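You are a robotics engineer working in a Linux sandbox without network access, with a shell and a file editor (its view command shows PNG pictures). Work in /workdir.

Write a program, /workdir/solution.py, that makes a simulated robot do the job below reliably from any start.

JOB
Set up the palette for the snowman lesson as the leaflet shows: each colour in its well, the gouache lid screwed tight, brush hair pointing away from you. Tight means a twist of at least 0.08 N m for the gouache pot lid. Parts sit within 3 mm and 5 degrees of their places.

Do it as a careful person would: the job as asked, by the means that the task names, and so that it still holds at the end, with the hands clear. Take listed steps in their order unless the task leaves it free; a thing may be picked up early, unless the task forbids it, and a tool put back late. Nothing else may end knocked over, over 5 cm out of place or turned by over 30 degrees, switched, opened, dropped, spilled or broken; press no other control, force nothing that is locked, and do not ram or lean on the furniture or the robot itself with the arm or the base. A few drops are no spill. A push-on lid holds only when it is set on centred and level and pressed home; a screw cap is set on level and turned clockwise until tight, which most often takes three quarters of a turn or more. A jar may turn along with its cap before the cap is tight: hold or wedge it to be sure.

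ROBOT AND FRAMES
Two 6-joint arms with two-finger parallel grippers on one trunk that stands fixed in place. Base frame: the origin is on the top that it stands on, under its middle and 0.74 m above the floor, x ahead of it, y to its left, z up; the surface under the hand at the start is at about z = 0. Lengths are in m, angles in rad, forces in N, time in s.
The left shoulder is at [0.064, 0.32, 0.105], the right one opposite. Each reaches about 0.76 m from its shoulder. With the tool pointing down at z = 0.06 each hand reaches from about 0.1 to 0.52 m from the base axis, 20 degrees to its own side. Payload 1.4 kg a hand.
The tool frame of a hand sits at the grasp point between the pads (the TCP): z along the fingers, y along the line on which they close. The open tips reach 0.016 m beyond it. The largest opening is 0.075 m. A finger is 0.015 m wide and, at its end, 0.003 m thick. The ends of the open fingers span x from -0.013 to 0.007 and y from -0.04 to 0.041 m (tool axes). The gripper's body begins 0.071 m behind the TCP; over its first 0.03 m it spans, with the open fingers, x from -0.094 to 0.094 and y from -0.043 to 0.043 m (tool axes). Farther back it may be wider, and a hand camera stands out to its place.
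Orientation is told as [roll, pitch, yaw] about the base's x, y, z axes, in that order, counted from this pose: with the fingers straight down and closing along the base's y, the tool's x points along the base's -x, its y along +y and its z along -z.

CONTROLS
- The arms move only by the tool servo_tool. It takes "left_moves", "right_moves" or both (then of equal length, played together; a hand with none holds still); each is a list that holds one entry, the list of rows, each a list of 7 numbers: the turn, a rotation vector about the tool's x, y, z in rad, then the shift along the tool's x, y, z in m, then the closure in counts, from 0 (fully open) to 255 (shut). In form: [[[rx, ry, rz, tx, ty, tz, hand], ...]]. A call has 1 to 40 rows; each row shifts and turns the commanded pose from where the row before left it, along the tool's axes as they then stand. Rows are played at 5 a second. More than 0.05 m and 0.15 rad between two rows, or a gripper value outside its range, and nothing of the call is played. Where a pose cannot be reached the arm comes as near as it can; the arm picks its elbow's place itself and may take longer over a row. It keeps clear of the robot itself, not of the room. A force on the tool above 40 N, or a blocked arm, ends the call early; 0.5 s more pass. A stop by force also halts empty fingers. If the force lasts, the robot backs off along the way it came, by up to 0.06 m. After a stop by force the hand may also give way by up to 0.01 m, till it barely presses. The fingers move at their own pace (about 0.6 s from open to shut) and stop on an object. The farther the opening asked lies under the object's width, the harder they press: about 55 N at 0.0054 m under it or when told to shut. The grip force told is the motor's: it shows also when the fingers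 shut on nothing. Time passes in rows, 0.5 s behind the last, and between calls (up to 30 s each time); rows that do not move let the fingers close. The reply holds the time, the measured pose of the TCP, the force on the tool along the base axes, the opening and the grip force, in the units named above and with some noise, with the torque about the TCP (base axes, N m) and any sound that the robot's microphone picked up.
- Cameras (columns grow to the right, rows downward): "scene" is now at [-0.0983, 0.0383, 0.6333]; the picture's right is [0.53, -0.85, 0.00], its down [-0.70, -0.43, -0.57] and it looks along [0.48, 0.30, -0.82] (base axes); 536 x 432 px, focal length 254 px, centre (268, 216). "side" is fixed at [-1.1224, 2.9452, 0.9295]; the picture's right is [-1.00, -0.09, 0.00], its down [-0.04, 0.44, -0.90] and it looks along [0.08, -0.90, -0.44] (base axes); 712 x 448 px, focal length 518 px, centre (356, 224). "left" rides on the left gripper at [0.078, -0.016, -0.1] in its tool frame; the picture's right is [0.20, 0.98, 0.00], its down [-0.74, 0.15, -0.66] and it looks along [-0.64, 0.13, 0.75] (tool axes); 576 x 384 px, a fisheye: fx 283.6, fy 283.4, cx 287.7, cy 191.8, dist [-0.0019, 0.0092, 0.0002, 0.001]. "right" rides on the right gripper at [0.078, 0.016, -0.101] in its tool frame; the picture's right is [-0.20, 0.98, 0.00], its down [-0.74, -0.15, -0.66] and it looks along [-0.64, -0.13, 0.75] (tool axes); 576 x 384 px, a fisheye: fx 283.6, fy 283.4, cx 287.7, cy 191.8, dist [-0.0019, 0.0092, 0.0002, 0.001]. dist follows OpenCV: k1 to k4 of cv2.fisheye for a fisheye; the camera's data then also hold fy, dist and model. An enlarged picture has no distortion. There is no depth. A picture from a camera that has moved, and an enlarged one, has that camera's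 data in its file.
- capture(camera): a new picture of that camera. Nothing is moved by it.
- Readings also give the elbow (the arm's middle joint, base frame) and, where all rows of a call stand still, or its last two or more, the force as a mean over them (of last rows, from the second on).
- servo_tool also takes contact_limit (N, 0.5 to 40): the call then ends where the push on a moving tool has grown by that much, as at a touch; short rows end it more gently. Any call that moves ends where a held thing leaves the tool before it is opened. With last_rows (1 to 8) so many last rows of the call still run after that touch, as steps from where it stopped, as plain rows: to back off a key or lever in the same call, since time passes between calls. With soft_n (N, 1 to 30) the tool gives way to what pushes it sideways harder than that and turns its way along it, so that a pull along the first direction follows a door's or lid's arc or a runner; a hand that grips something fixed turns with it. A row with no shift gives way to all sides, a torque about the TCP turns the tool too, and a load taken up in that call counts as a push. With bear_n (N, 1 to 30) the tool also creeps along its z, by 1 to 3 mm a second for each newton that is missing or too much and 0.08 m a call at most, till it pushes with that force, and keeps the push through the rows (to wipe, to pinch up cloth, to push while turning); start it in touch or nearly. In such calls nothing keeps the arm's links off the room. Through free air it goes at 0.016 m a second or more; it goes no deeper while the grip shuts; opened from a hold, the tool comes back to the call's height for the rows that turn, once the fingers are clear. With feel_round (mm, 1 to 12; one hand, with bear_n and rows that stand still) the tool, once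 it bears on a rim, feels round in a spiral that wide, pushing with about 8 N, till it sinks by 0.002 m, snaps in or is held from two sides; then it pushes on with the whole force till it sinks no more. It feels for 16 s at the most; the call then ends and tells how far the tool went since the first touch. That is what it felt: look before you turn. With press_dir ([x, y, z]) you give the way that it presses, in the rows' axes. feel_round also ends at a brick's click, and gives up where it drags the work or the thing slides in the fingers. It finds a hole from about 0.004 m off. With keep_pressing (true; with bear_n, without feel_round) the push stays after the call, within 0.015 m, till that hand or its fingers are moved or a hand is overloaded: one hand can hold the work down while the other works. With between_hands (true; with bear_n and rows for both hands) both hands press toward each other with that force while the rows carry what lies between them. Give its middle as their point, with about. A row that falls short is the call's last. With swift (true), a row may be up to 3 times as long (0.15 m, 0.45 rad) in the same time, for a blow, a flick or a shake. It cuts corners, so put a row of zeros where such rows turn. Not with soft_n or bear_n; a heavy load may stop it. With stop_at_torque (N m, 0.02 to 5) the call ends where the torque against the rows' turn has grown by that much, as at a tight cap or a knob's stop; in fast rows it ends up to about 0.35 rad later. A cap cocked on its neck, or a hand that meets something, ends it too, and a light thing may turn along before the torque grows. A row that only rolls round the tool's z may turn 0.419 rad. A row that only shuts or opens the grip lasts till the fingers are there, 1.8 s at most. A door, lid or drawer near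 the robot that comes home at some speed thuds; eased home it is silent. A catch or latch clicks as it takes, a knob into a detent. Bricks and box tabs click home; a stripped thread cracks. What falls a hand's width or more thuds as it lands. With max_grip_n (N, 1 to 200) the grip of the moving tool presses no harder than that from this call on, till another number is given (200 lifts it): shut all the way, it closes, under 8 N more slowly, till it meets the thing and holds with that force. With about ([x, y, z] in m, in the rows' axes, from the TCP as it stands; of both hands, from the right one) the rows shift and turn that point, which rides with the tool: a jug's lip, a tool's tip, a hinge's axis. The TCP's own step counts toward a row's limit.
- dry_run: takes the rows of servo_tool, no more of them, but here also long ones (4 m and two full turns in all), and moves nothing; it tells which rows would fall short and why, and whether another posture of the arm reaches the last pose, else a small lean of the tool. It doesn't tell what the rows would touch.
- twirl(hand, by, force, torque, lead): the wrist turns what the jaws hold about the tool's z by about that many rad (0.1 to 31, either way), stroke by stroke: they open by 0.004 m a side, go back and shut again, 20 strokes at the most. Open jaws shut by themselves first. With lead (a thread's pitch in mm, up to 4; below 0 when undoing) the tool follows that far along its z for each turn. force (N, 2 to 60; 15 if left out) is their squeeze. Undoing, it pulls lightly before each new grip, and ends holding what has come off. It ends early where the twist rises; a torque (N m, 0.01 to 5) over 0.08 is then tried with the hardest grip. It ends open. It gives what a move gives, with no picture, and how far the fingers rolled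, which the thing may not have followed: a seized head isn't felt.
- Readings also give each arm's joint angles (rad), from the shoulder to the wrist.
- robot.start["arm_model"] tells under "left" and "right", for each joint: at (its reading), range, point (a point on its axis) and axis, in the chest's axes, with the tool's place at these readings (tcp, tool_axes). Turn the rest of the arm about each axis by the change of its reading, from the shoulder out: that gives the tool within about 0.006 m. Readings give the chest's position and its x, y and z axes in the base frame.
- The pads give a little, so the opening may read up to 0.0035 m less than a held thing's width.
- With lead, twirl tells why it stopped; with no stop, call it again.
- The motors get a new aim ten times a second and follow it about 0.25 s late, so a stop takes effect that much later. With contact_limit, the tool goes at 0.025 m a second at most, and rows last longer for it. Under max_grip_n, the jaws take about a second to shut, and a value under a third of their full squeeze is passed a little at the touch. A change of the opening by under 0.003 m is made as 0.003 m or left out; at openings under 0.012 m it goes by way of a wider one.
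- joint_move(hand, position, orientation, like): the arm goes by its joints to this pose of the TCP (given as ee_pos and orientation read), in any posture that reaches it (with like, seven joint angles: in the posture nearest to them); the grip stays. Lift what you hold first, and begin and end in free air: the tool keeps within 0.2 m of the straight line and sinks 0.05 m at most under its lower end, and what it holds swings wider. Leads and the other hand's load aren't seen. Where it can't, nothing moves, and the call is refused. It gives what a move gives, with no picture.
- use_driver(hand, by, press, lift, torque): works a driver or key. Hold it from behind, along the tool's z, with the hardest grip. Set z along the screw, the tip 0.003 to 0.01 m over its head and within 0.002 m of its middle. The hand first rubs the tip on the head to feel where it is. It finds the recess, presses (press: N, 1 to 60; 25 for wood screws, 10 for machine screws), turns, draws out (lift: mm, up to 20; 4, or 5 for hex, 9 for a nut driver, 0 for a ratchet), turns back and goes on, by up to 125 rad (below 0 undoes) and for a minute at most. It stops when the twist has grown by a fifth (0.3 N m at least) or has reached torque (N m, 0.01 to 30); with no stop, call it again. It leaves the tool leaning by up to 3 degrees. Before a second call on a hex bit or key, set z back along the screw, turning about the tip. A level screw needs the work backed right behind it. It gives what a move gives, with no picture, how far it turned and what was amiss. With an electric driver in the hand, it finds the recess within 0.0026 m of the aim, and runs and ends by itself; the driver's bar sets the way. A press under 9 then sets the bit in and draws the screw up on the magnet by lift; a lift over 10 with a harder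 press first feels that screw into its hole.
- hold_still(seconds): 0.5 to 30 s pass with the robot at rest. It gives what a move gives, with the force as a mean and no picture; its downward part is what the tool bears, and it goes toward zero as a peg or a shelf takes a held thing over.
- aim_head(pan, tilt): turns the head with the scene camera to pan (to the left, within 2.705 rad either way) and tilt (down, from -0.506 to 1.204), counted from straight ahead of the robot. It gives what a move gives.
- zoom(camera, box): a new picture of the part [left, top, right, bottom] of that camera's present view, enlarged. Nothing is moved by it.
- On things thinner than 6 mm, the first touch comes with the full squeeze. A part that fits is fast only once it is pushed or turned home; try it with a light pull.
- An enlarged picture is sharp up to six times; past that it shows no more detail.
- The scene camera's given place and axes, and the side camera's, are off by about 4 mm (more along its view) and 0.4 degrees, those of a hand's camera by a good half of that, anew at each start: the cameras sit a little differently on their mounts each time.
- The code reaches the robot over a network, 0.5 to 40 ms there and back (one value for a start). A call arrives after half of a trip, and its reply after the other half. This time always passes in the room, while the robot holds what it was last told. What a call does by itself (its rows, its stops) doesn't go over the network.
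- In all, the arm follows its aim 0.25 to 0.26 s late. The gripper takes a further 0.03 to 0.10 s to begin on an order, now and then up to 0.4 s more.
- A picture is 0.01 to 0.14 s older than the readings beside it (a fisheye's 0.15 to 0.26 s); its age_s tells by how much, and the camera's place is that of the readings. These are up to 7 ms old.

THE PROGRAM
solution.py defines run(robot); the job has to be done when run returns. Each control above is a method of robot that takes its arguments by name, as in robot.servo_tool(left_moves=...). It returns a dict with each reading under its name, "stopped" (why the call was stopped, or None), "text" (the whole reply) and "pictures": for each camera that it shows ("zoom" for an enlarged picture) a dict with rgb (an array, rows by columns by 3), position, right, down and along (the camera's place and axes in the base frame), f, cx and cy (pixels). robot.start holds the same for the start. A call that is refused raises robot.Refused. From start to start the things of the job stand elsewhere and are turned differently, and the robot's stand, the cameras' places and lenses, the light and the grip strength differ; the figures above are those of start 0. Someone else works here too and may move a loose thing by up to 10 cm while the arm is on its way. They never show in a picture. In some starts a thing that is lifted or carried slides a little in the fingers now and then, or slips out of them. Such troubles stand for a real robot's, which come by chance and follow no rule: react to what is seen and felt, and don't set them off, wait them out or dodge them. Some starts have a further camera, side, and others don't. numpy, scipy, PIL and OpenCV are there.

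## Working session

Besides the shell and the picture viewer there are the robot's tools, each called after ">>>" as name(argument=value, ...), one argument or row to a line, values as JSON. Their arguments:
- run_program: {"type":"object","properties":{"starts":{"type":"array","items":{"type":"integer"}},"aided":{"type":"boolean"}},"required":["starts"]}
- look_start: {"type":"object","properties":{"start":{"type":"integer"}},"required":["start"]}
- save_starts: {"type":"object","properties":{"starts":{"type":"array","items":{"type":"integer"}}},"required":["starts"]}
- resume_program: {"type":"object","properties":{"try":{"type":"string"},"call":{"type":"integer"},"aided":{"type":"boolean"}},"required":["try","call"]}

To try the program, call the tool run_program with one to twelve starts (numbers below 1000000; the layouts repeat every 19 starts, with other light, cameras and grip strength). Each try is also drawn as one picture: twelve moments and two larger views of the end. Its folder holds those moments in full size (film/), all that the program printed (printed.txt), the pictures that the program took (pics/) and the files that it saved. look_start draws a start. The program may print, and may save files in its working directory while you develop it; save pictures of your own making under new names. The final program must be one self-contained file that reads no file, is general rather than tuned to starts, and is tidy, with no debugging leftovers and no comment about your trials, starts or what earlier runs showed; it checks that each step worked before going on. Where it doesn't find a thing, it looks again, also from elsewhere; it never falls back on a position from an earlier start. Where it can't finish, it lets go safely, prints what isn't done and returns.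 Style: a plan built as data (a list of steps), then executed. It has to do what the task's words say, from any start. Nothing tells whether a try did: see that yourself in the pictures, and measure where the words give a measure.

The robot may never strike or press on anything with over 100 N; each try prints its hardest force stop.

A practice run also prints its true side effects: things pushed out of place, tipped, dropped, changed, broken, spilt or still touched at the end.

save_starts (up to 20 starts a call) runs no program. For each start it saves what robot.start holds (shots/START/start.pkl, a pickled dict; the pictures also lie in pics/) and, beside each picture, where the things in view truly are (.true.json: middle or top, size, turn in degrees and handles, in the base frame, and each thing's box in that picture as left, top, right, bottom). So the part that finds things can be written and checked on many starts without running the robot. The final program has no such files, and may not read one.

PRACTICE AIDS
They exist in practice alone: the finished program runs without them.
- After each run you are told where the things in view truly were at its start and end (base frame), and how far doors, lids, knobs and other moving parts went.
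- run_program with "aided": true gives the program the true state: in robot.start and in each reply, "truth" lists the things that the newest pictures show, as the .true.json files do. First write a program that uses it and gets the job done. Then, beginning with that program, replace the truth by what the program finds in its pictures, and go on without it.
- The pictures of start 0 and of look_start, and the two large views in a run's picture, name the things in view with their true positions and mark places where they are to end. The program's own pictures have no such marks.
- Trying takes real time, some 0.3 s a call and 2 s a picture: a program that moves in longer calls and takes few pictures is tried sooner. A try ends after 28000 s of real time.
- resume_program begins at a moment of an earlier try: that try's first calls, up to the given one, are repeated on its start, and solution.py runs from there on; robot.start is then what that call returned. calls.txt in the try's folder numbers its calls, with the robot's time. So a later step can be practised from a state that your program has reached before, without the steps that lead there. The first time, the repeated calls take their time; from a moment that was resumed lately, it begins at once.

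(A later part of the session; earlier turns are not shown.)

View /workdir/v/a.png

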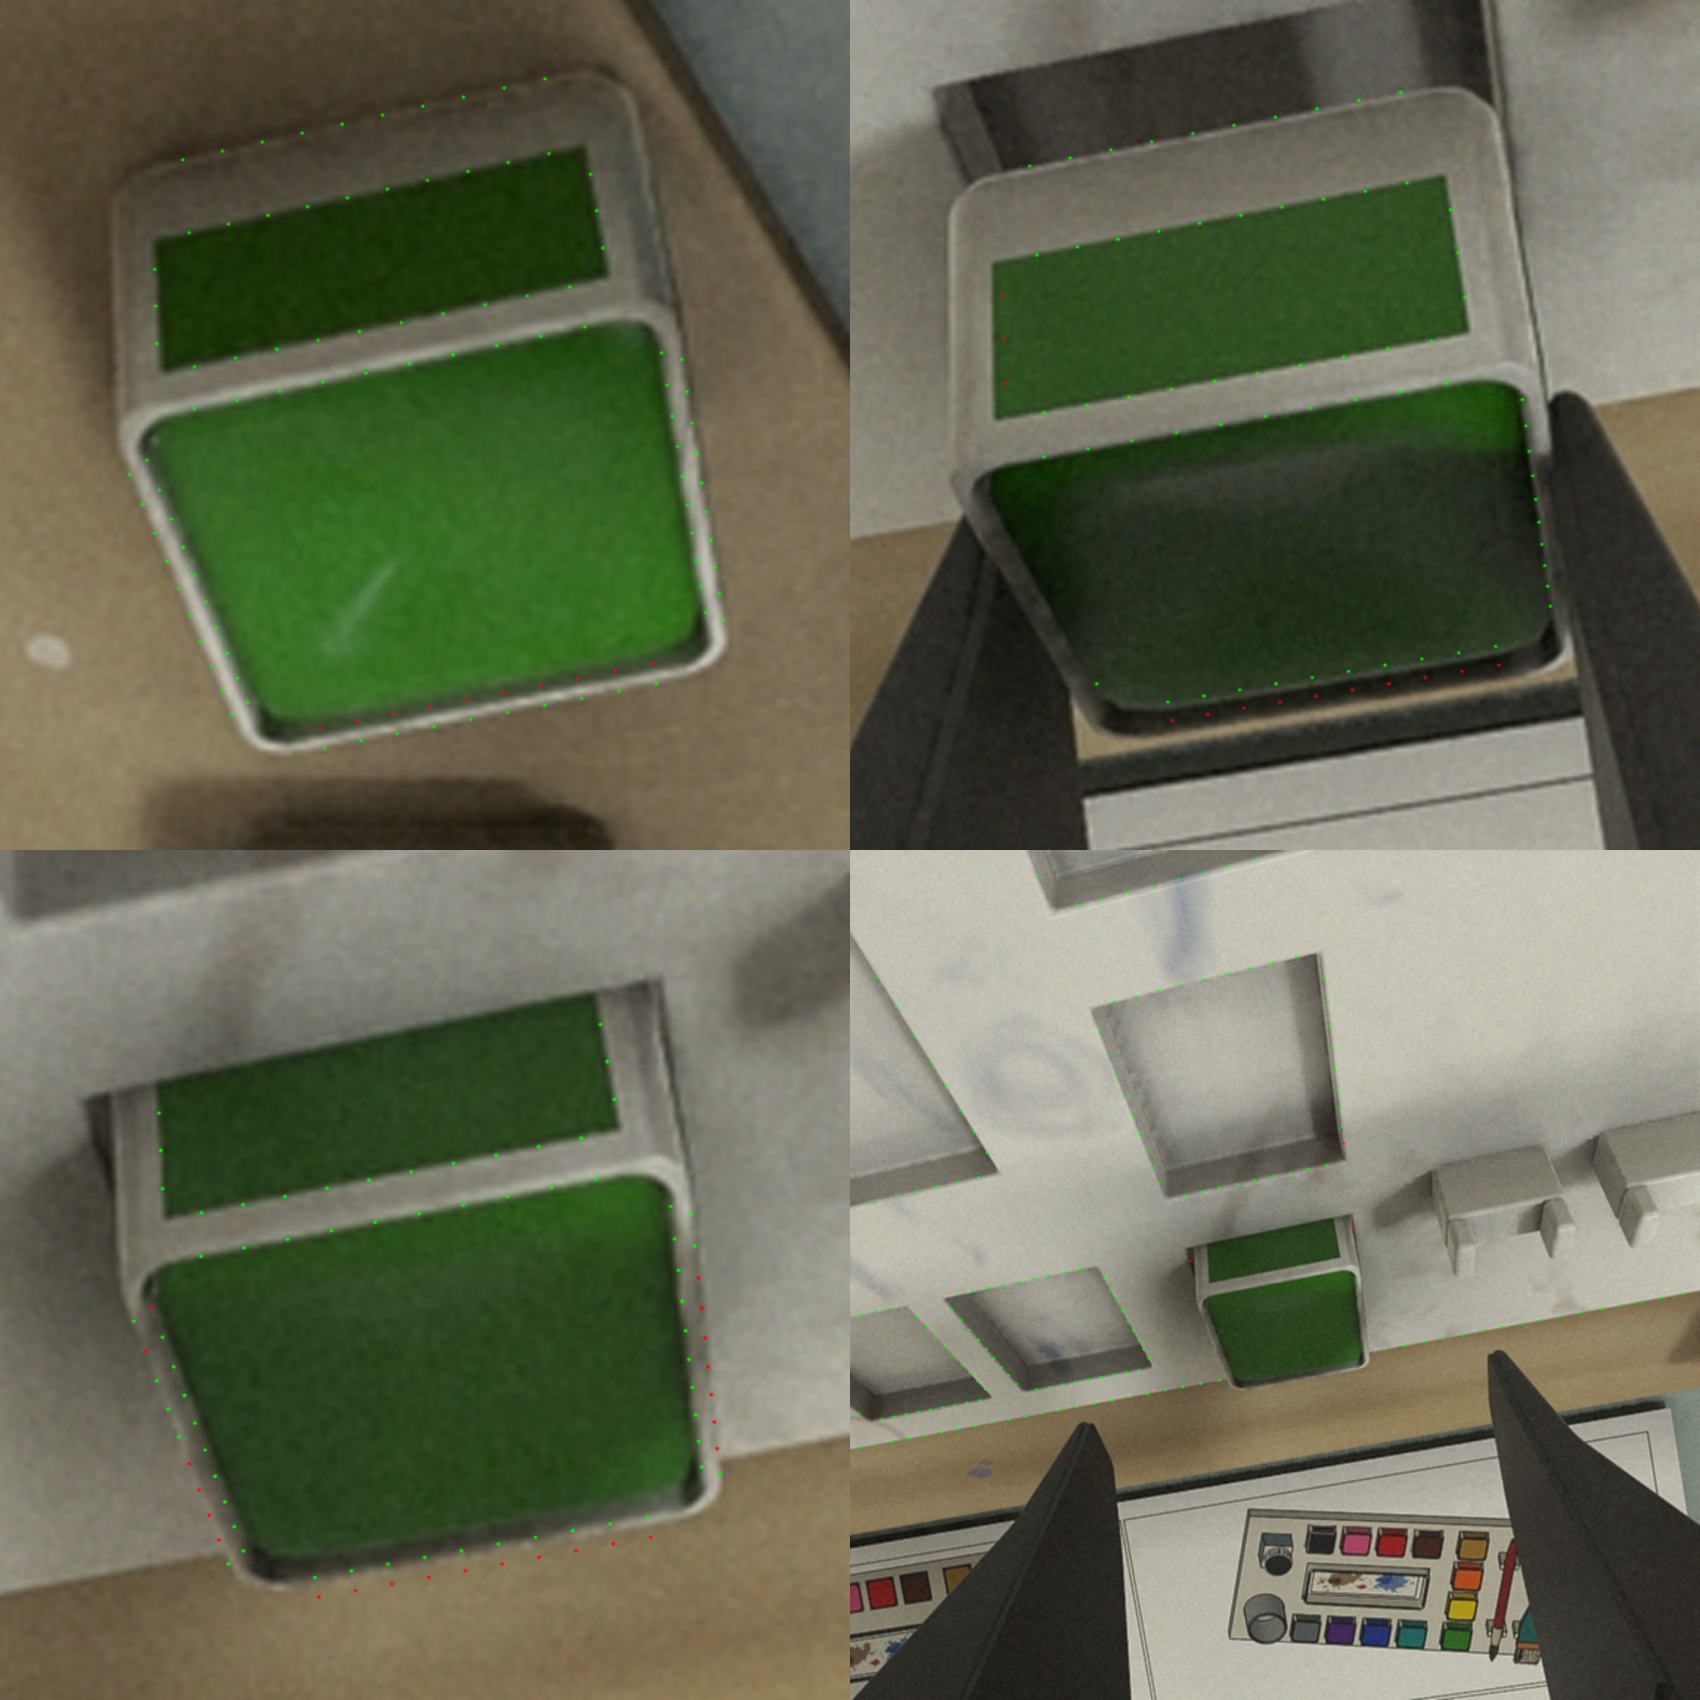

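```bash
cd /workdir && ls && wc -l src/*.py && cat src/a_geometry.py src/b_vision.py
```

```text
__pycache__
build.py
dev.py
devrun.py
devtail.py
dims.py
fit.py
lib.py
mont.py
pics
runs
shots
solution.py
src
start0
t1.py
t10.py
t11.py
t12.py
t13.py
t14.py
t15.py
t16.py
t17.py
t2.py
t3.py
t4.py
t5.py
t6.py
t7.py
t8.py
t9.py
truth.pkl
v
x1.py
   99 src/a_geometry.py
  247 src/b_vision.py
  152 src/c_shapes.py
  276 src/d_arm.py
  128 src/e_desk.py
  137 src/f_finding.py
   51 src/g_motion.py
  162 src/h_grasps.py
  348 src/i_job.py
 1600 total
"""Sets up the watercolour palette as the leaflet shows.

The head camera surveys the desk; the hand cameras then fit edge models of the
palette and of each part, which steers every grasp and every insertion.
Poses are 4 x 4 matrices in the base frame, lengths are in m, angles in rad.
"""
import copy
import functools
import itertools
from collections import namedtuple

import cv2
import numpy as np
from numpy.lib.stride_tricks import sliding_window_view
from numpy.linalg import inv, norm
from scipy.optimize import least_squares, linear_sum_assignment
from scipy.spatial.transform import Rotation

# ---------------------------------------------------------------- geometry

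X, Y, Z = np.eye(3)
FINGERS_DOWN = np.diag([-1.0, 1.0, -1.0])
MM = 0.001
DEG = np.pi / 180


class Trouble(Exception):
    """A step did not work out."""


def rot(vector):
    return cv2.Rodrigues(np.asarray(vector, float))[0]


def rotvec(matrix):
    return Rotation.from_matrix(matrix[:3, :3]).as_rotvec()


def grid(*axes):
    return np.stack(np.meshgrid(*axes, indexing="ij"), -1).reshape(-1, len(axes))


def pose(position=(0, 0, 0), matrix=np.eye(3)):
    result = np.eye(4)
    result[:3, :3], result[:3, 3] = matrix, position
    return result


def turned(vector):
    return pose(matrix=rot(vector))


def twist(six):
    return pose(six[:3], rot(six[3:]))


def untwist(frame):
    return np.r_[frame[:3, 3], rotvec(frame)]


def apply(frame, points):
    return np.asarray(points, float) @ frame[:3, :3].T + frame[:3, 3]


def raised(frame, height):
    return pose(height * Z) @ frame


def wrap(angle):
    return (angle + np.pi) % (2 * np.pi) - np.pi


def unit(vectors):
    return vectors / (norm(vectors, axis=-1, keepdims=True) + 1e-12)


def tilt_of(frame):
    return np.arccos(np.clip(frame[2, 2], -1, 1))


def yaw_of(frame):
    return np.arctan2(frame[1, 0] - frame[0, 1], frame[0, 0] + frame[1, 1])


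def gap(first, second):
    """Distance and angle between two poses."""
    return norm(first[:3, 3] - second[:3, 3]), norm(rotvec(first[:3, :3].T @ second[:3, :3]))


def between(first, second, share):
    turn = rotvec(first[:3, :3].T @ second[:3, :3])
    return pose(first[:3, 3] + share * (second[:3, 3] - first[:3, 3]), first[:3, :3] @ rot(share * turn))


def rigid(columns):
    left, _, right = np.linalg.svd(np.array(columns, float).T)
    return left @ right


# ------------------------------------------------------------------ pictures

BORDER = 120
UNSEEN = 80


def sample(image, pixels):
    flat = pixels.reshape(-1, pixels.shape[-2], 2).astype(np.float32)
    values = cv2.remap(image, flat[..., 0], flat[..., 1], cv2.INTER_LINEAR, borderMode=cv2.BORDER_REPLICATE)
    return values.reshape(pixels.shape[:-1] + image.shape[2:])


class View:
    """A picture with its camera; frame is the camera's pose."""

    def __init__(self, picture):
        self.rgb = picture["rgb"]
        self.image = cv2.GaussianBlur(self.rgb.astype(np.float32), (0, 0), 0.7)
        self.size = np.array(self.rgb.shape[1::-1])
        self.focal = np.array([picture["f"], picture.get("fy", picture["f"])])
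        self.centre = np.array([picture["cx"], picture["cy"]])
        self.dist = np.array(picture["dist"]) if picture.get("model") == "fisheye" else None
        self.frame = pose(picture["position"], rigid([picture["right"], picture["down"], picture["along"]]))
        self.hidden = np.zeros(self.rgb.shape[:2], np.uint8)
        self.spread = {}
        self.white = None

    def bend(self, angle):
        return np.polyval([*self.dist[::-1], 1], angle * angle)

    def pixels(self, local):
        if self.dist is None:
            return local[..., :2] / np.maximum(local[..., 2:], 1e-3) * self.focal + self.centre
        radius = norm(local[..., :2], axis=-1, keepdims=True) + 1e-12
        angle = np.minimum(np.arctan2(radius, local[..., 2:]), 1.6)
        return local[..., :2] * (angle * self.bend(angle) / radius) * self.focal + self.centre

    def project(self, points):
        return self.pixels(apply(inv(self.frame), points))

    def on_level(self, pixels, height):
        """Where the rays through these pixels meet a level plane."""
        flat = (np.asarray(pixels, float) - self.centre) / self.focal
        radius = norm(flat, axis=-1, keepdims=True) + 1e-12
        angle = np.arctan(radius) if self.dist is None else radius / self.bend(radius / self.bend(radius))
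        rays = np.concatenate([flat / radius * np.sin(angle), np.cos(angle)], -1) @ self.frame[:3, :3].T
        return self.frame[:3, 3] + rays * (height - self.frame[2, 3]) / np.minimum(rays[..., 2:], -0.02)

    def shows(self, pixels):
        inside = ((pixels > 4) & (pixels < self.size - 5)).all(-1)
        if self.dist is not None:
            inside &= norm((pixels - self.centre) / self.focal, axis=-1) < 1.0
        index = np.clip(pixels, 0, self.size - 1).astype(int)
        return inside & (self.hidden[index[..., 1], index[..., 0]] == 0)

    def scale(self, point):
        """Pixels for each metre at this point."""
        local = apply(inv(self.frame), point)
        return self.focal[0] / max(local[2] if self.dist is None else norm(local), 0.03)

    def box(self, point, radius, aspect):
        """The part of the picture round this point, for an enlargement."""
        half = np.minimum(radius * self.scale(point) * np.array([aspect, 1]), self.size / 2 - 1)
        middle = np.clip(self.project(point), half, self.size - 1 - half)
        return [int(value) for value in (*(middle - half), *(middle + half))]

    def outline(self, points):
        return cv2.convexHull(np.clip(self.project(points), -2000, 2000).astype(np.int32))

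    def hide(self, points, rim=5):
        """Marks what lies behind the hull of these points as not seen."""
        hull = self.outline(points)
        cv2.fillConvexPoly(self.hidden, hull, 1)
        cv2.polylines(self.hidden, [hull], True, 1, rim)

    def without(self, hulls):
        """The same picture with these hulls hidden as well."""
        view = copy.copy(self)
        view.hidden = self.hidden.copy()
        for points in hulls:
            if apply(inv(self.frame), points)[:, 2].min() > 0.01:
                view.hide(points)
        return view

    def edge_maps(self, reach):
        """Edge strength for 16 directions and then for 8 unsigned ones, spread over some pixels."""
        if reach not in self.spread:
            image = cv2.GaussianBlur(self.image, (0, 0), 0.7)
            level = image.mean(2, keepdims=True) + 30
            across, along = (cv2.Sobel(image, -1, *order, scale=0.25) / level for order in ((1, 0), (0, 1)))
            maps = np.zeros((24,) + image.shape[:2], np.float32)
            whole = norm(across, axis=2) ** 2 + norm(along, axis=2) ** 2 + 1e-6
            for k in range(8):
                slope = -across * np.float32(np.cos(k * np.pi / 8)) - along * np.float32(np.sin(k * np.pi / 8))
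                power = norm(slope, axis=2) ** 2
                maps[16 + k] = np.clip(np.sqrt(power / 3) / 0.06 - 0.15, 0, 1) * (power / whole) ** 4
                falling = slope.sum(2) > 0
                maps[k], maps[k + 8] = maps[16 + k] * falling, maps[16 + k] * ~falling
            disc = cv2.getStructuringElement(cv2.MORPH_ELLIPSE, (2 * reach + 1,) * 2)
            maps = np.stack([cv2.GaussianBlur(cv2.dilate(m, disc), (0, 0), 0.4 * reach)
                             for m in (255 * maps).astype(np.uint8)])
            maps[:, self.hidden > 0] = UNSEEN
            self.spread[reach] = np.pad(maps, ((0, 0), (BORDER, BORDER), (BORDER, BORDER)), constant_values=UNSEEN)
        return self.spread[reach]


# -------------------------------------------------------------- edge fitting
# An edge model is an array of samples, each of four vectors: the point, the
# edge's direction, the way to its darker side (zero if either side may be the
# darker one) and the normal of the face that it lies on (zero if always seen).

NOWHERE = np.zeros(3)
Fit = namedtuple("Fit", "frame score seen covariance")


def line(start, end, dark=NOWHERE, face=NOWHERE, step=2.5 * MM):
    start, end = np.array(start, float), np.array(end, float)
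    count = max(2, int(norm(end - start) / step))
    shares = (np.arange(count)[:, None] + 0.5) / count
    return np.stack(np.broadcast_arrays(start + shares * (end - start), unit(end - start), dark, face), 1)


def rectangle(centre, first, second, outward, face=NOWHERE, corner=0.0, step=2.5 * MM):
    """A rectangle with these half sides; outward is 1 if it is darker outside, -1 if inside."""
    sides = []
    for half, other in ((first, second), (-first, second), (second, first), (-second, first)):
        run = other - corner * unit(other)
        sides.append(line(centre + half - run, centre + half + run, outward * unit(half), face, step))
    return np.concatenate(sides)


def circle(centre, radius, outward, face=NOWHERE, count=36):
    angles = np.arange(count)[:, None] * 2 * np.pi / count
    spokes = np.cos(angles) * X + np.sin(angles) * Y
    return np.stack(np.broadcast_arrays(centre + radius * spokes, np.cross(Z, spokes), outward * spokes, face), 1)


def cylinder_sides(eye, radius, bottom, top, outward):
    """The outline of an upright cylinder's wall as seen from the eye, with its foot."""
    distance = norm(eye[:2])
    foot = circle(bottom * Z, radius, outward)
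    foot[:, 3] = unit(foot[:, 0] * [1, 1, 0])
    parts = [foot]
    if distance > 1.05 * radius:
        for sign in (1, -1):
            spoke = rot(sign * np.arccos(radius / distance) * Z) @ (eye * [1, 1, 0] / distance)
            parts.append(line(radius * spoke + bottom * Z, radius * spoke + top * Z, outward * spoke))
    return np.concatenate(parts)


def facing(edges, eye):
    slant = (unit(eye - edges[:, 0]) * edges[:, 3]).sum(1)
    return edges[(slant > 0.2) | ~edges[:, 3].any(1)]


def imaged(view, model, frame):
    """The samples that face the camera, their pixels and their image normals, which point to the dark side."""
    local = inv(view.frame) @ frame
    eye = -local[:3, 3] @ local[:3, :3]
    edges = facing(model(eye), eye)
    points = apply(local, edges[:, 0])
    pixels = view.pixels(points)
    run, dark = (view.pixels(points + 1e-4 * edges[:, k] @ local[:3, :3].T) - pixels for k in (1, 2))
    normals = unit(run)[:, ::-1] * [-1, 1]
    normals[(normals * dark).sum(1) < 0] *= -1
    pixels[points[:, 2] < 0.02] = -1e4
    return edges, pixels, normals


def find_edges(view, edges, pixels, normals, reach):
    """Each sample's offset along its normal to a clear edge nearby, and that edge's strength."""
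    steps = np.arange(-reach - 1.5, reach + 1.6, 0.5)
    spots = pixels[:, None] + steps[:, None] * normals[:, None]
    sideways = normals[:, None, ::-1] * [-1, 1]
    profile = sum(sample(view.image, spots + k * sideways) for k in (-1.5, 0, 1.5)) / 3
    drop = profile[:, :-4] - profile[:, 4:]
    strength = np.sqrt((drop ** 2).mean(2))
    allowed = (drop.sum(2) > 0) | ~edges[:, 2].any(1)[:, None]
    before, here, after = strength[:, :-2], strength[:, 1:-1], strength[:, 2:]
    contrast = here / (profile[:, 3:-3].mean(2) + 30)
    peaks = (here >= before) & (here > after) & allowed[:, 1:-1] & (contrast > 0.018)
    rating = peaks * np.sqrt(np.minimum(contrast, 0.15)) * np.exp(-0.5 * (steps[3:-3] / (0.6 * reach)) ** 2)
    best = np.arange(len(pixels)), rating.argmax(1)
    shift = 0.25 * (before[best] - after[best]) / np.minimum(before[best] - 2 * here[best] + after[best], -1e-9)
    found = rating[best] > 0
    return (steps[3:-3][best[1]] + shift) * found, contrast[best] * found


def refine(views, model, frame, prior, spread, reaches=(6, 4, 3, 2, 2)):
    """Moves the model onto the pictures' edges; spread is the prior's doubt along and about its own axes."""
    stiffness = 1 / np.asarray(spread) ** 2
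    for reach in reaches:
        targets, seen = [], 0.0
        for view in views:
            edges, pixels, normals = imaged(view, model, frame)
            shown = view.shows(pixels)
            edges, pixels, normals = edges[shown], pixels[shown], normals[shown]
            if len(edges) > 5:
                seen = max(seen, shown.mean())
                offsets, contrast = find_edges(view, edges, pixels, normals, reach)
                targets.append((view, edges[:, 0], pixels + offsets[:, None] * normals, normals, contrast))
        if not targets:
            return Fit(frame, 0.0, 0.0, np.diag(1 / stiffness))
        trust = np.minimum(np.concatenate([target[4] for target in targets]) / 0.06, 1)

        def misses(trial):
            return np.concatenate([((view.project(apply(trial, points)) - aims) * normals).sum(1)
                                   for view, points, aims, normals, _ in targets])

        miss = misses(frame)
        slopes = np.stack([(misses(frame @ twist(1e-5 * axis)) - miss) / 1e-5 for axis in np.eye(6)], 1)
        change, away = np.zeros(6), untwist(inv(prior) @ frame)
        for width in (0.6 * reach, 0.4 * reach, 0.3 * reach):
            weights = trust / (1 + ((miss + slopes @ change) / width) ** 2) ** 2 / (2 * width) ** 2
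            information = slopes.T @ (slopes * weights[:, None]) + np.diag(stiffness)
            change = -np.linalg.solve(information, slopes.T @ (weights * miss) + stiffness * away)
        frame = frame @ twist(change)
    agreement = trust * np.exp(-0.5 * (misses(frame) / 0.8) ** 2)
    return Fit(frame, agreement.mean(), seen, inv(information))


def scan(view, model, frames, radius, peaks=1):
    """Slides the model, in each of these poses, over the picture; gives scores and poses, the best first."""
    scale = view.scale(frames[0][:3, 3])
    reach = int(np.clip(round(1.2 * MM * scale), 2, 5))
    span = min(int(radius * scale / reach) + 1, (BORDER - 30) // reach)
    windows = sliding_window_view(view.edge_maps(reach), (2 * span * reach + 1,) * 2, (1, 2))[..., ::reach, ::reach]
    matches = []
    for frame in frames:
        edges, pixels, normals = imaged(view, model, frame)
        some = slice(None, None, 1 + len(edges) // 100)
        bins = np.round(np.arctan2(normals[some, 1], normals[some, 0]) * 8 / np.pi).astype(int) % 16
        bins = np.where(edges[some, 2].any(1), bins, 16 + bins % 8)
        corners = np.round(pixels[some]).astype(int) + BORDER - span * reach
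        inside = ((corners >= 0) & (corners < windows.shape[2:0:-1])).all(1)
        if inside.sum() < 10:
            continue
        total = windows[bins[inside], corners[inside, 1], corners[inside, 0]].sum(0, dtype=np.float32)
        scores = (total + UNSEEN * (~inside).sum()) / (255 * len(inside))
        for _ in range(peaks):
            row, column = np.unravel_index(scores.argmax(), scores.shape)
            pixel = view.project(frame[:3, 3]) + reach * (np.array([column, row]) - span)
            matches.append((scores[row, column], pose(view.on_level(pixel, frame[2, 3]), frame[:3, :3])))
            cv2.circle(scores, (int(column), int(row)), int(0.02 * scale / reach), 0, -1)
    return sorted(matches, key=lambda match: -match[0])
```

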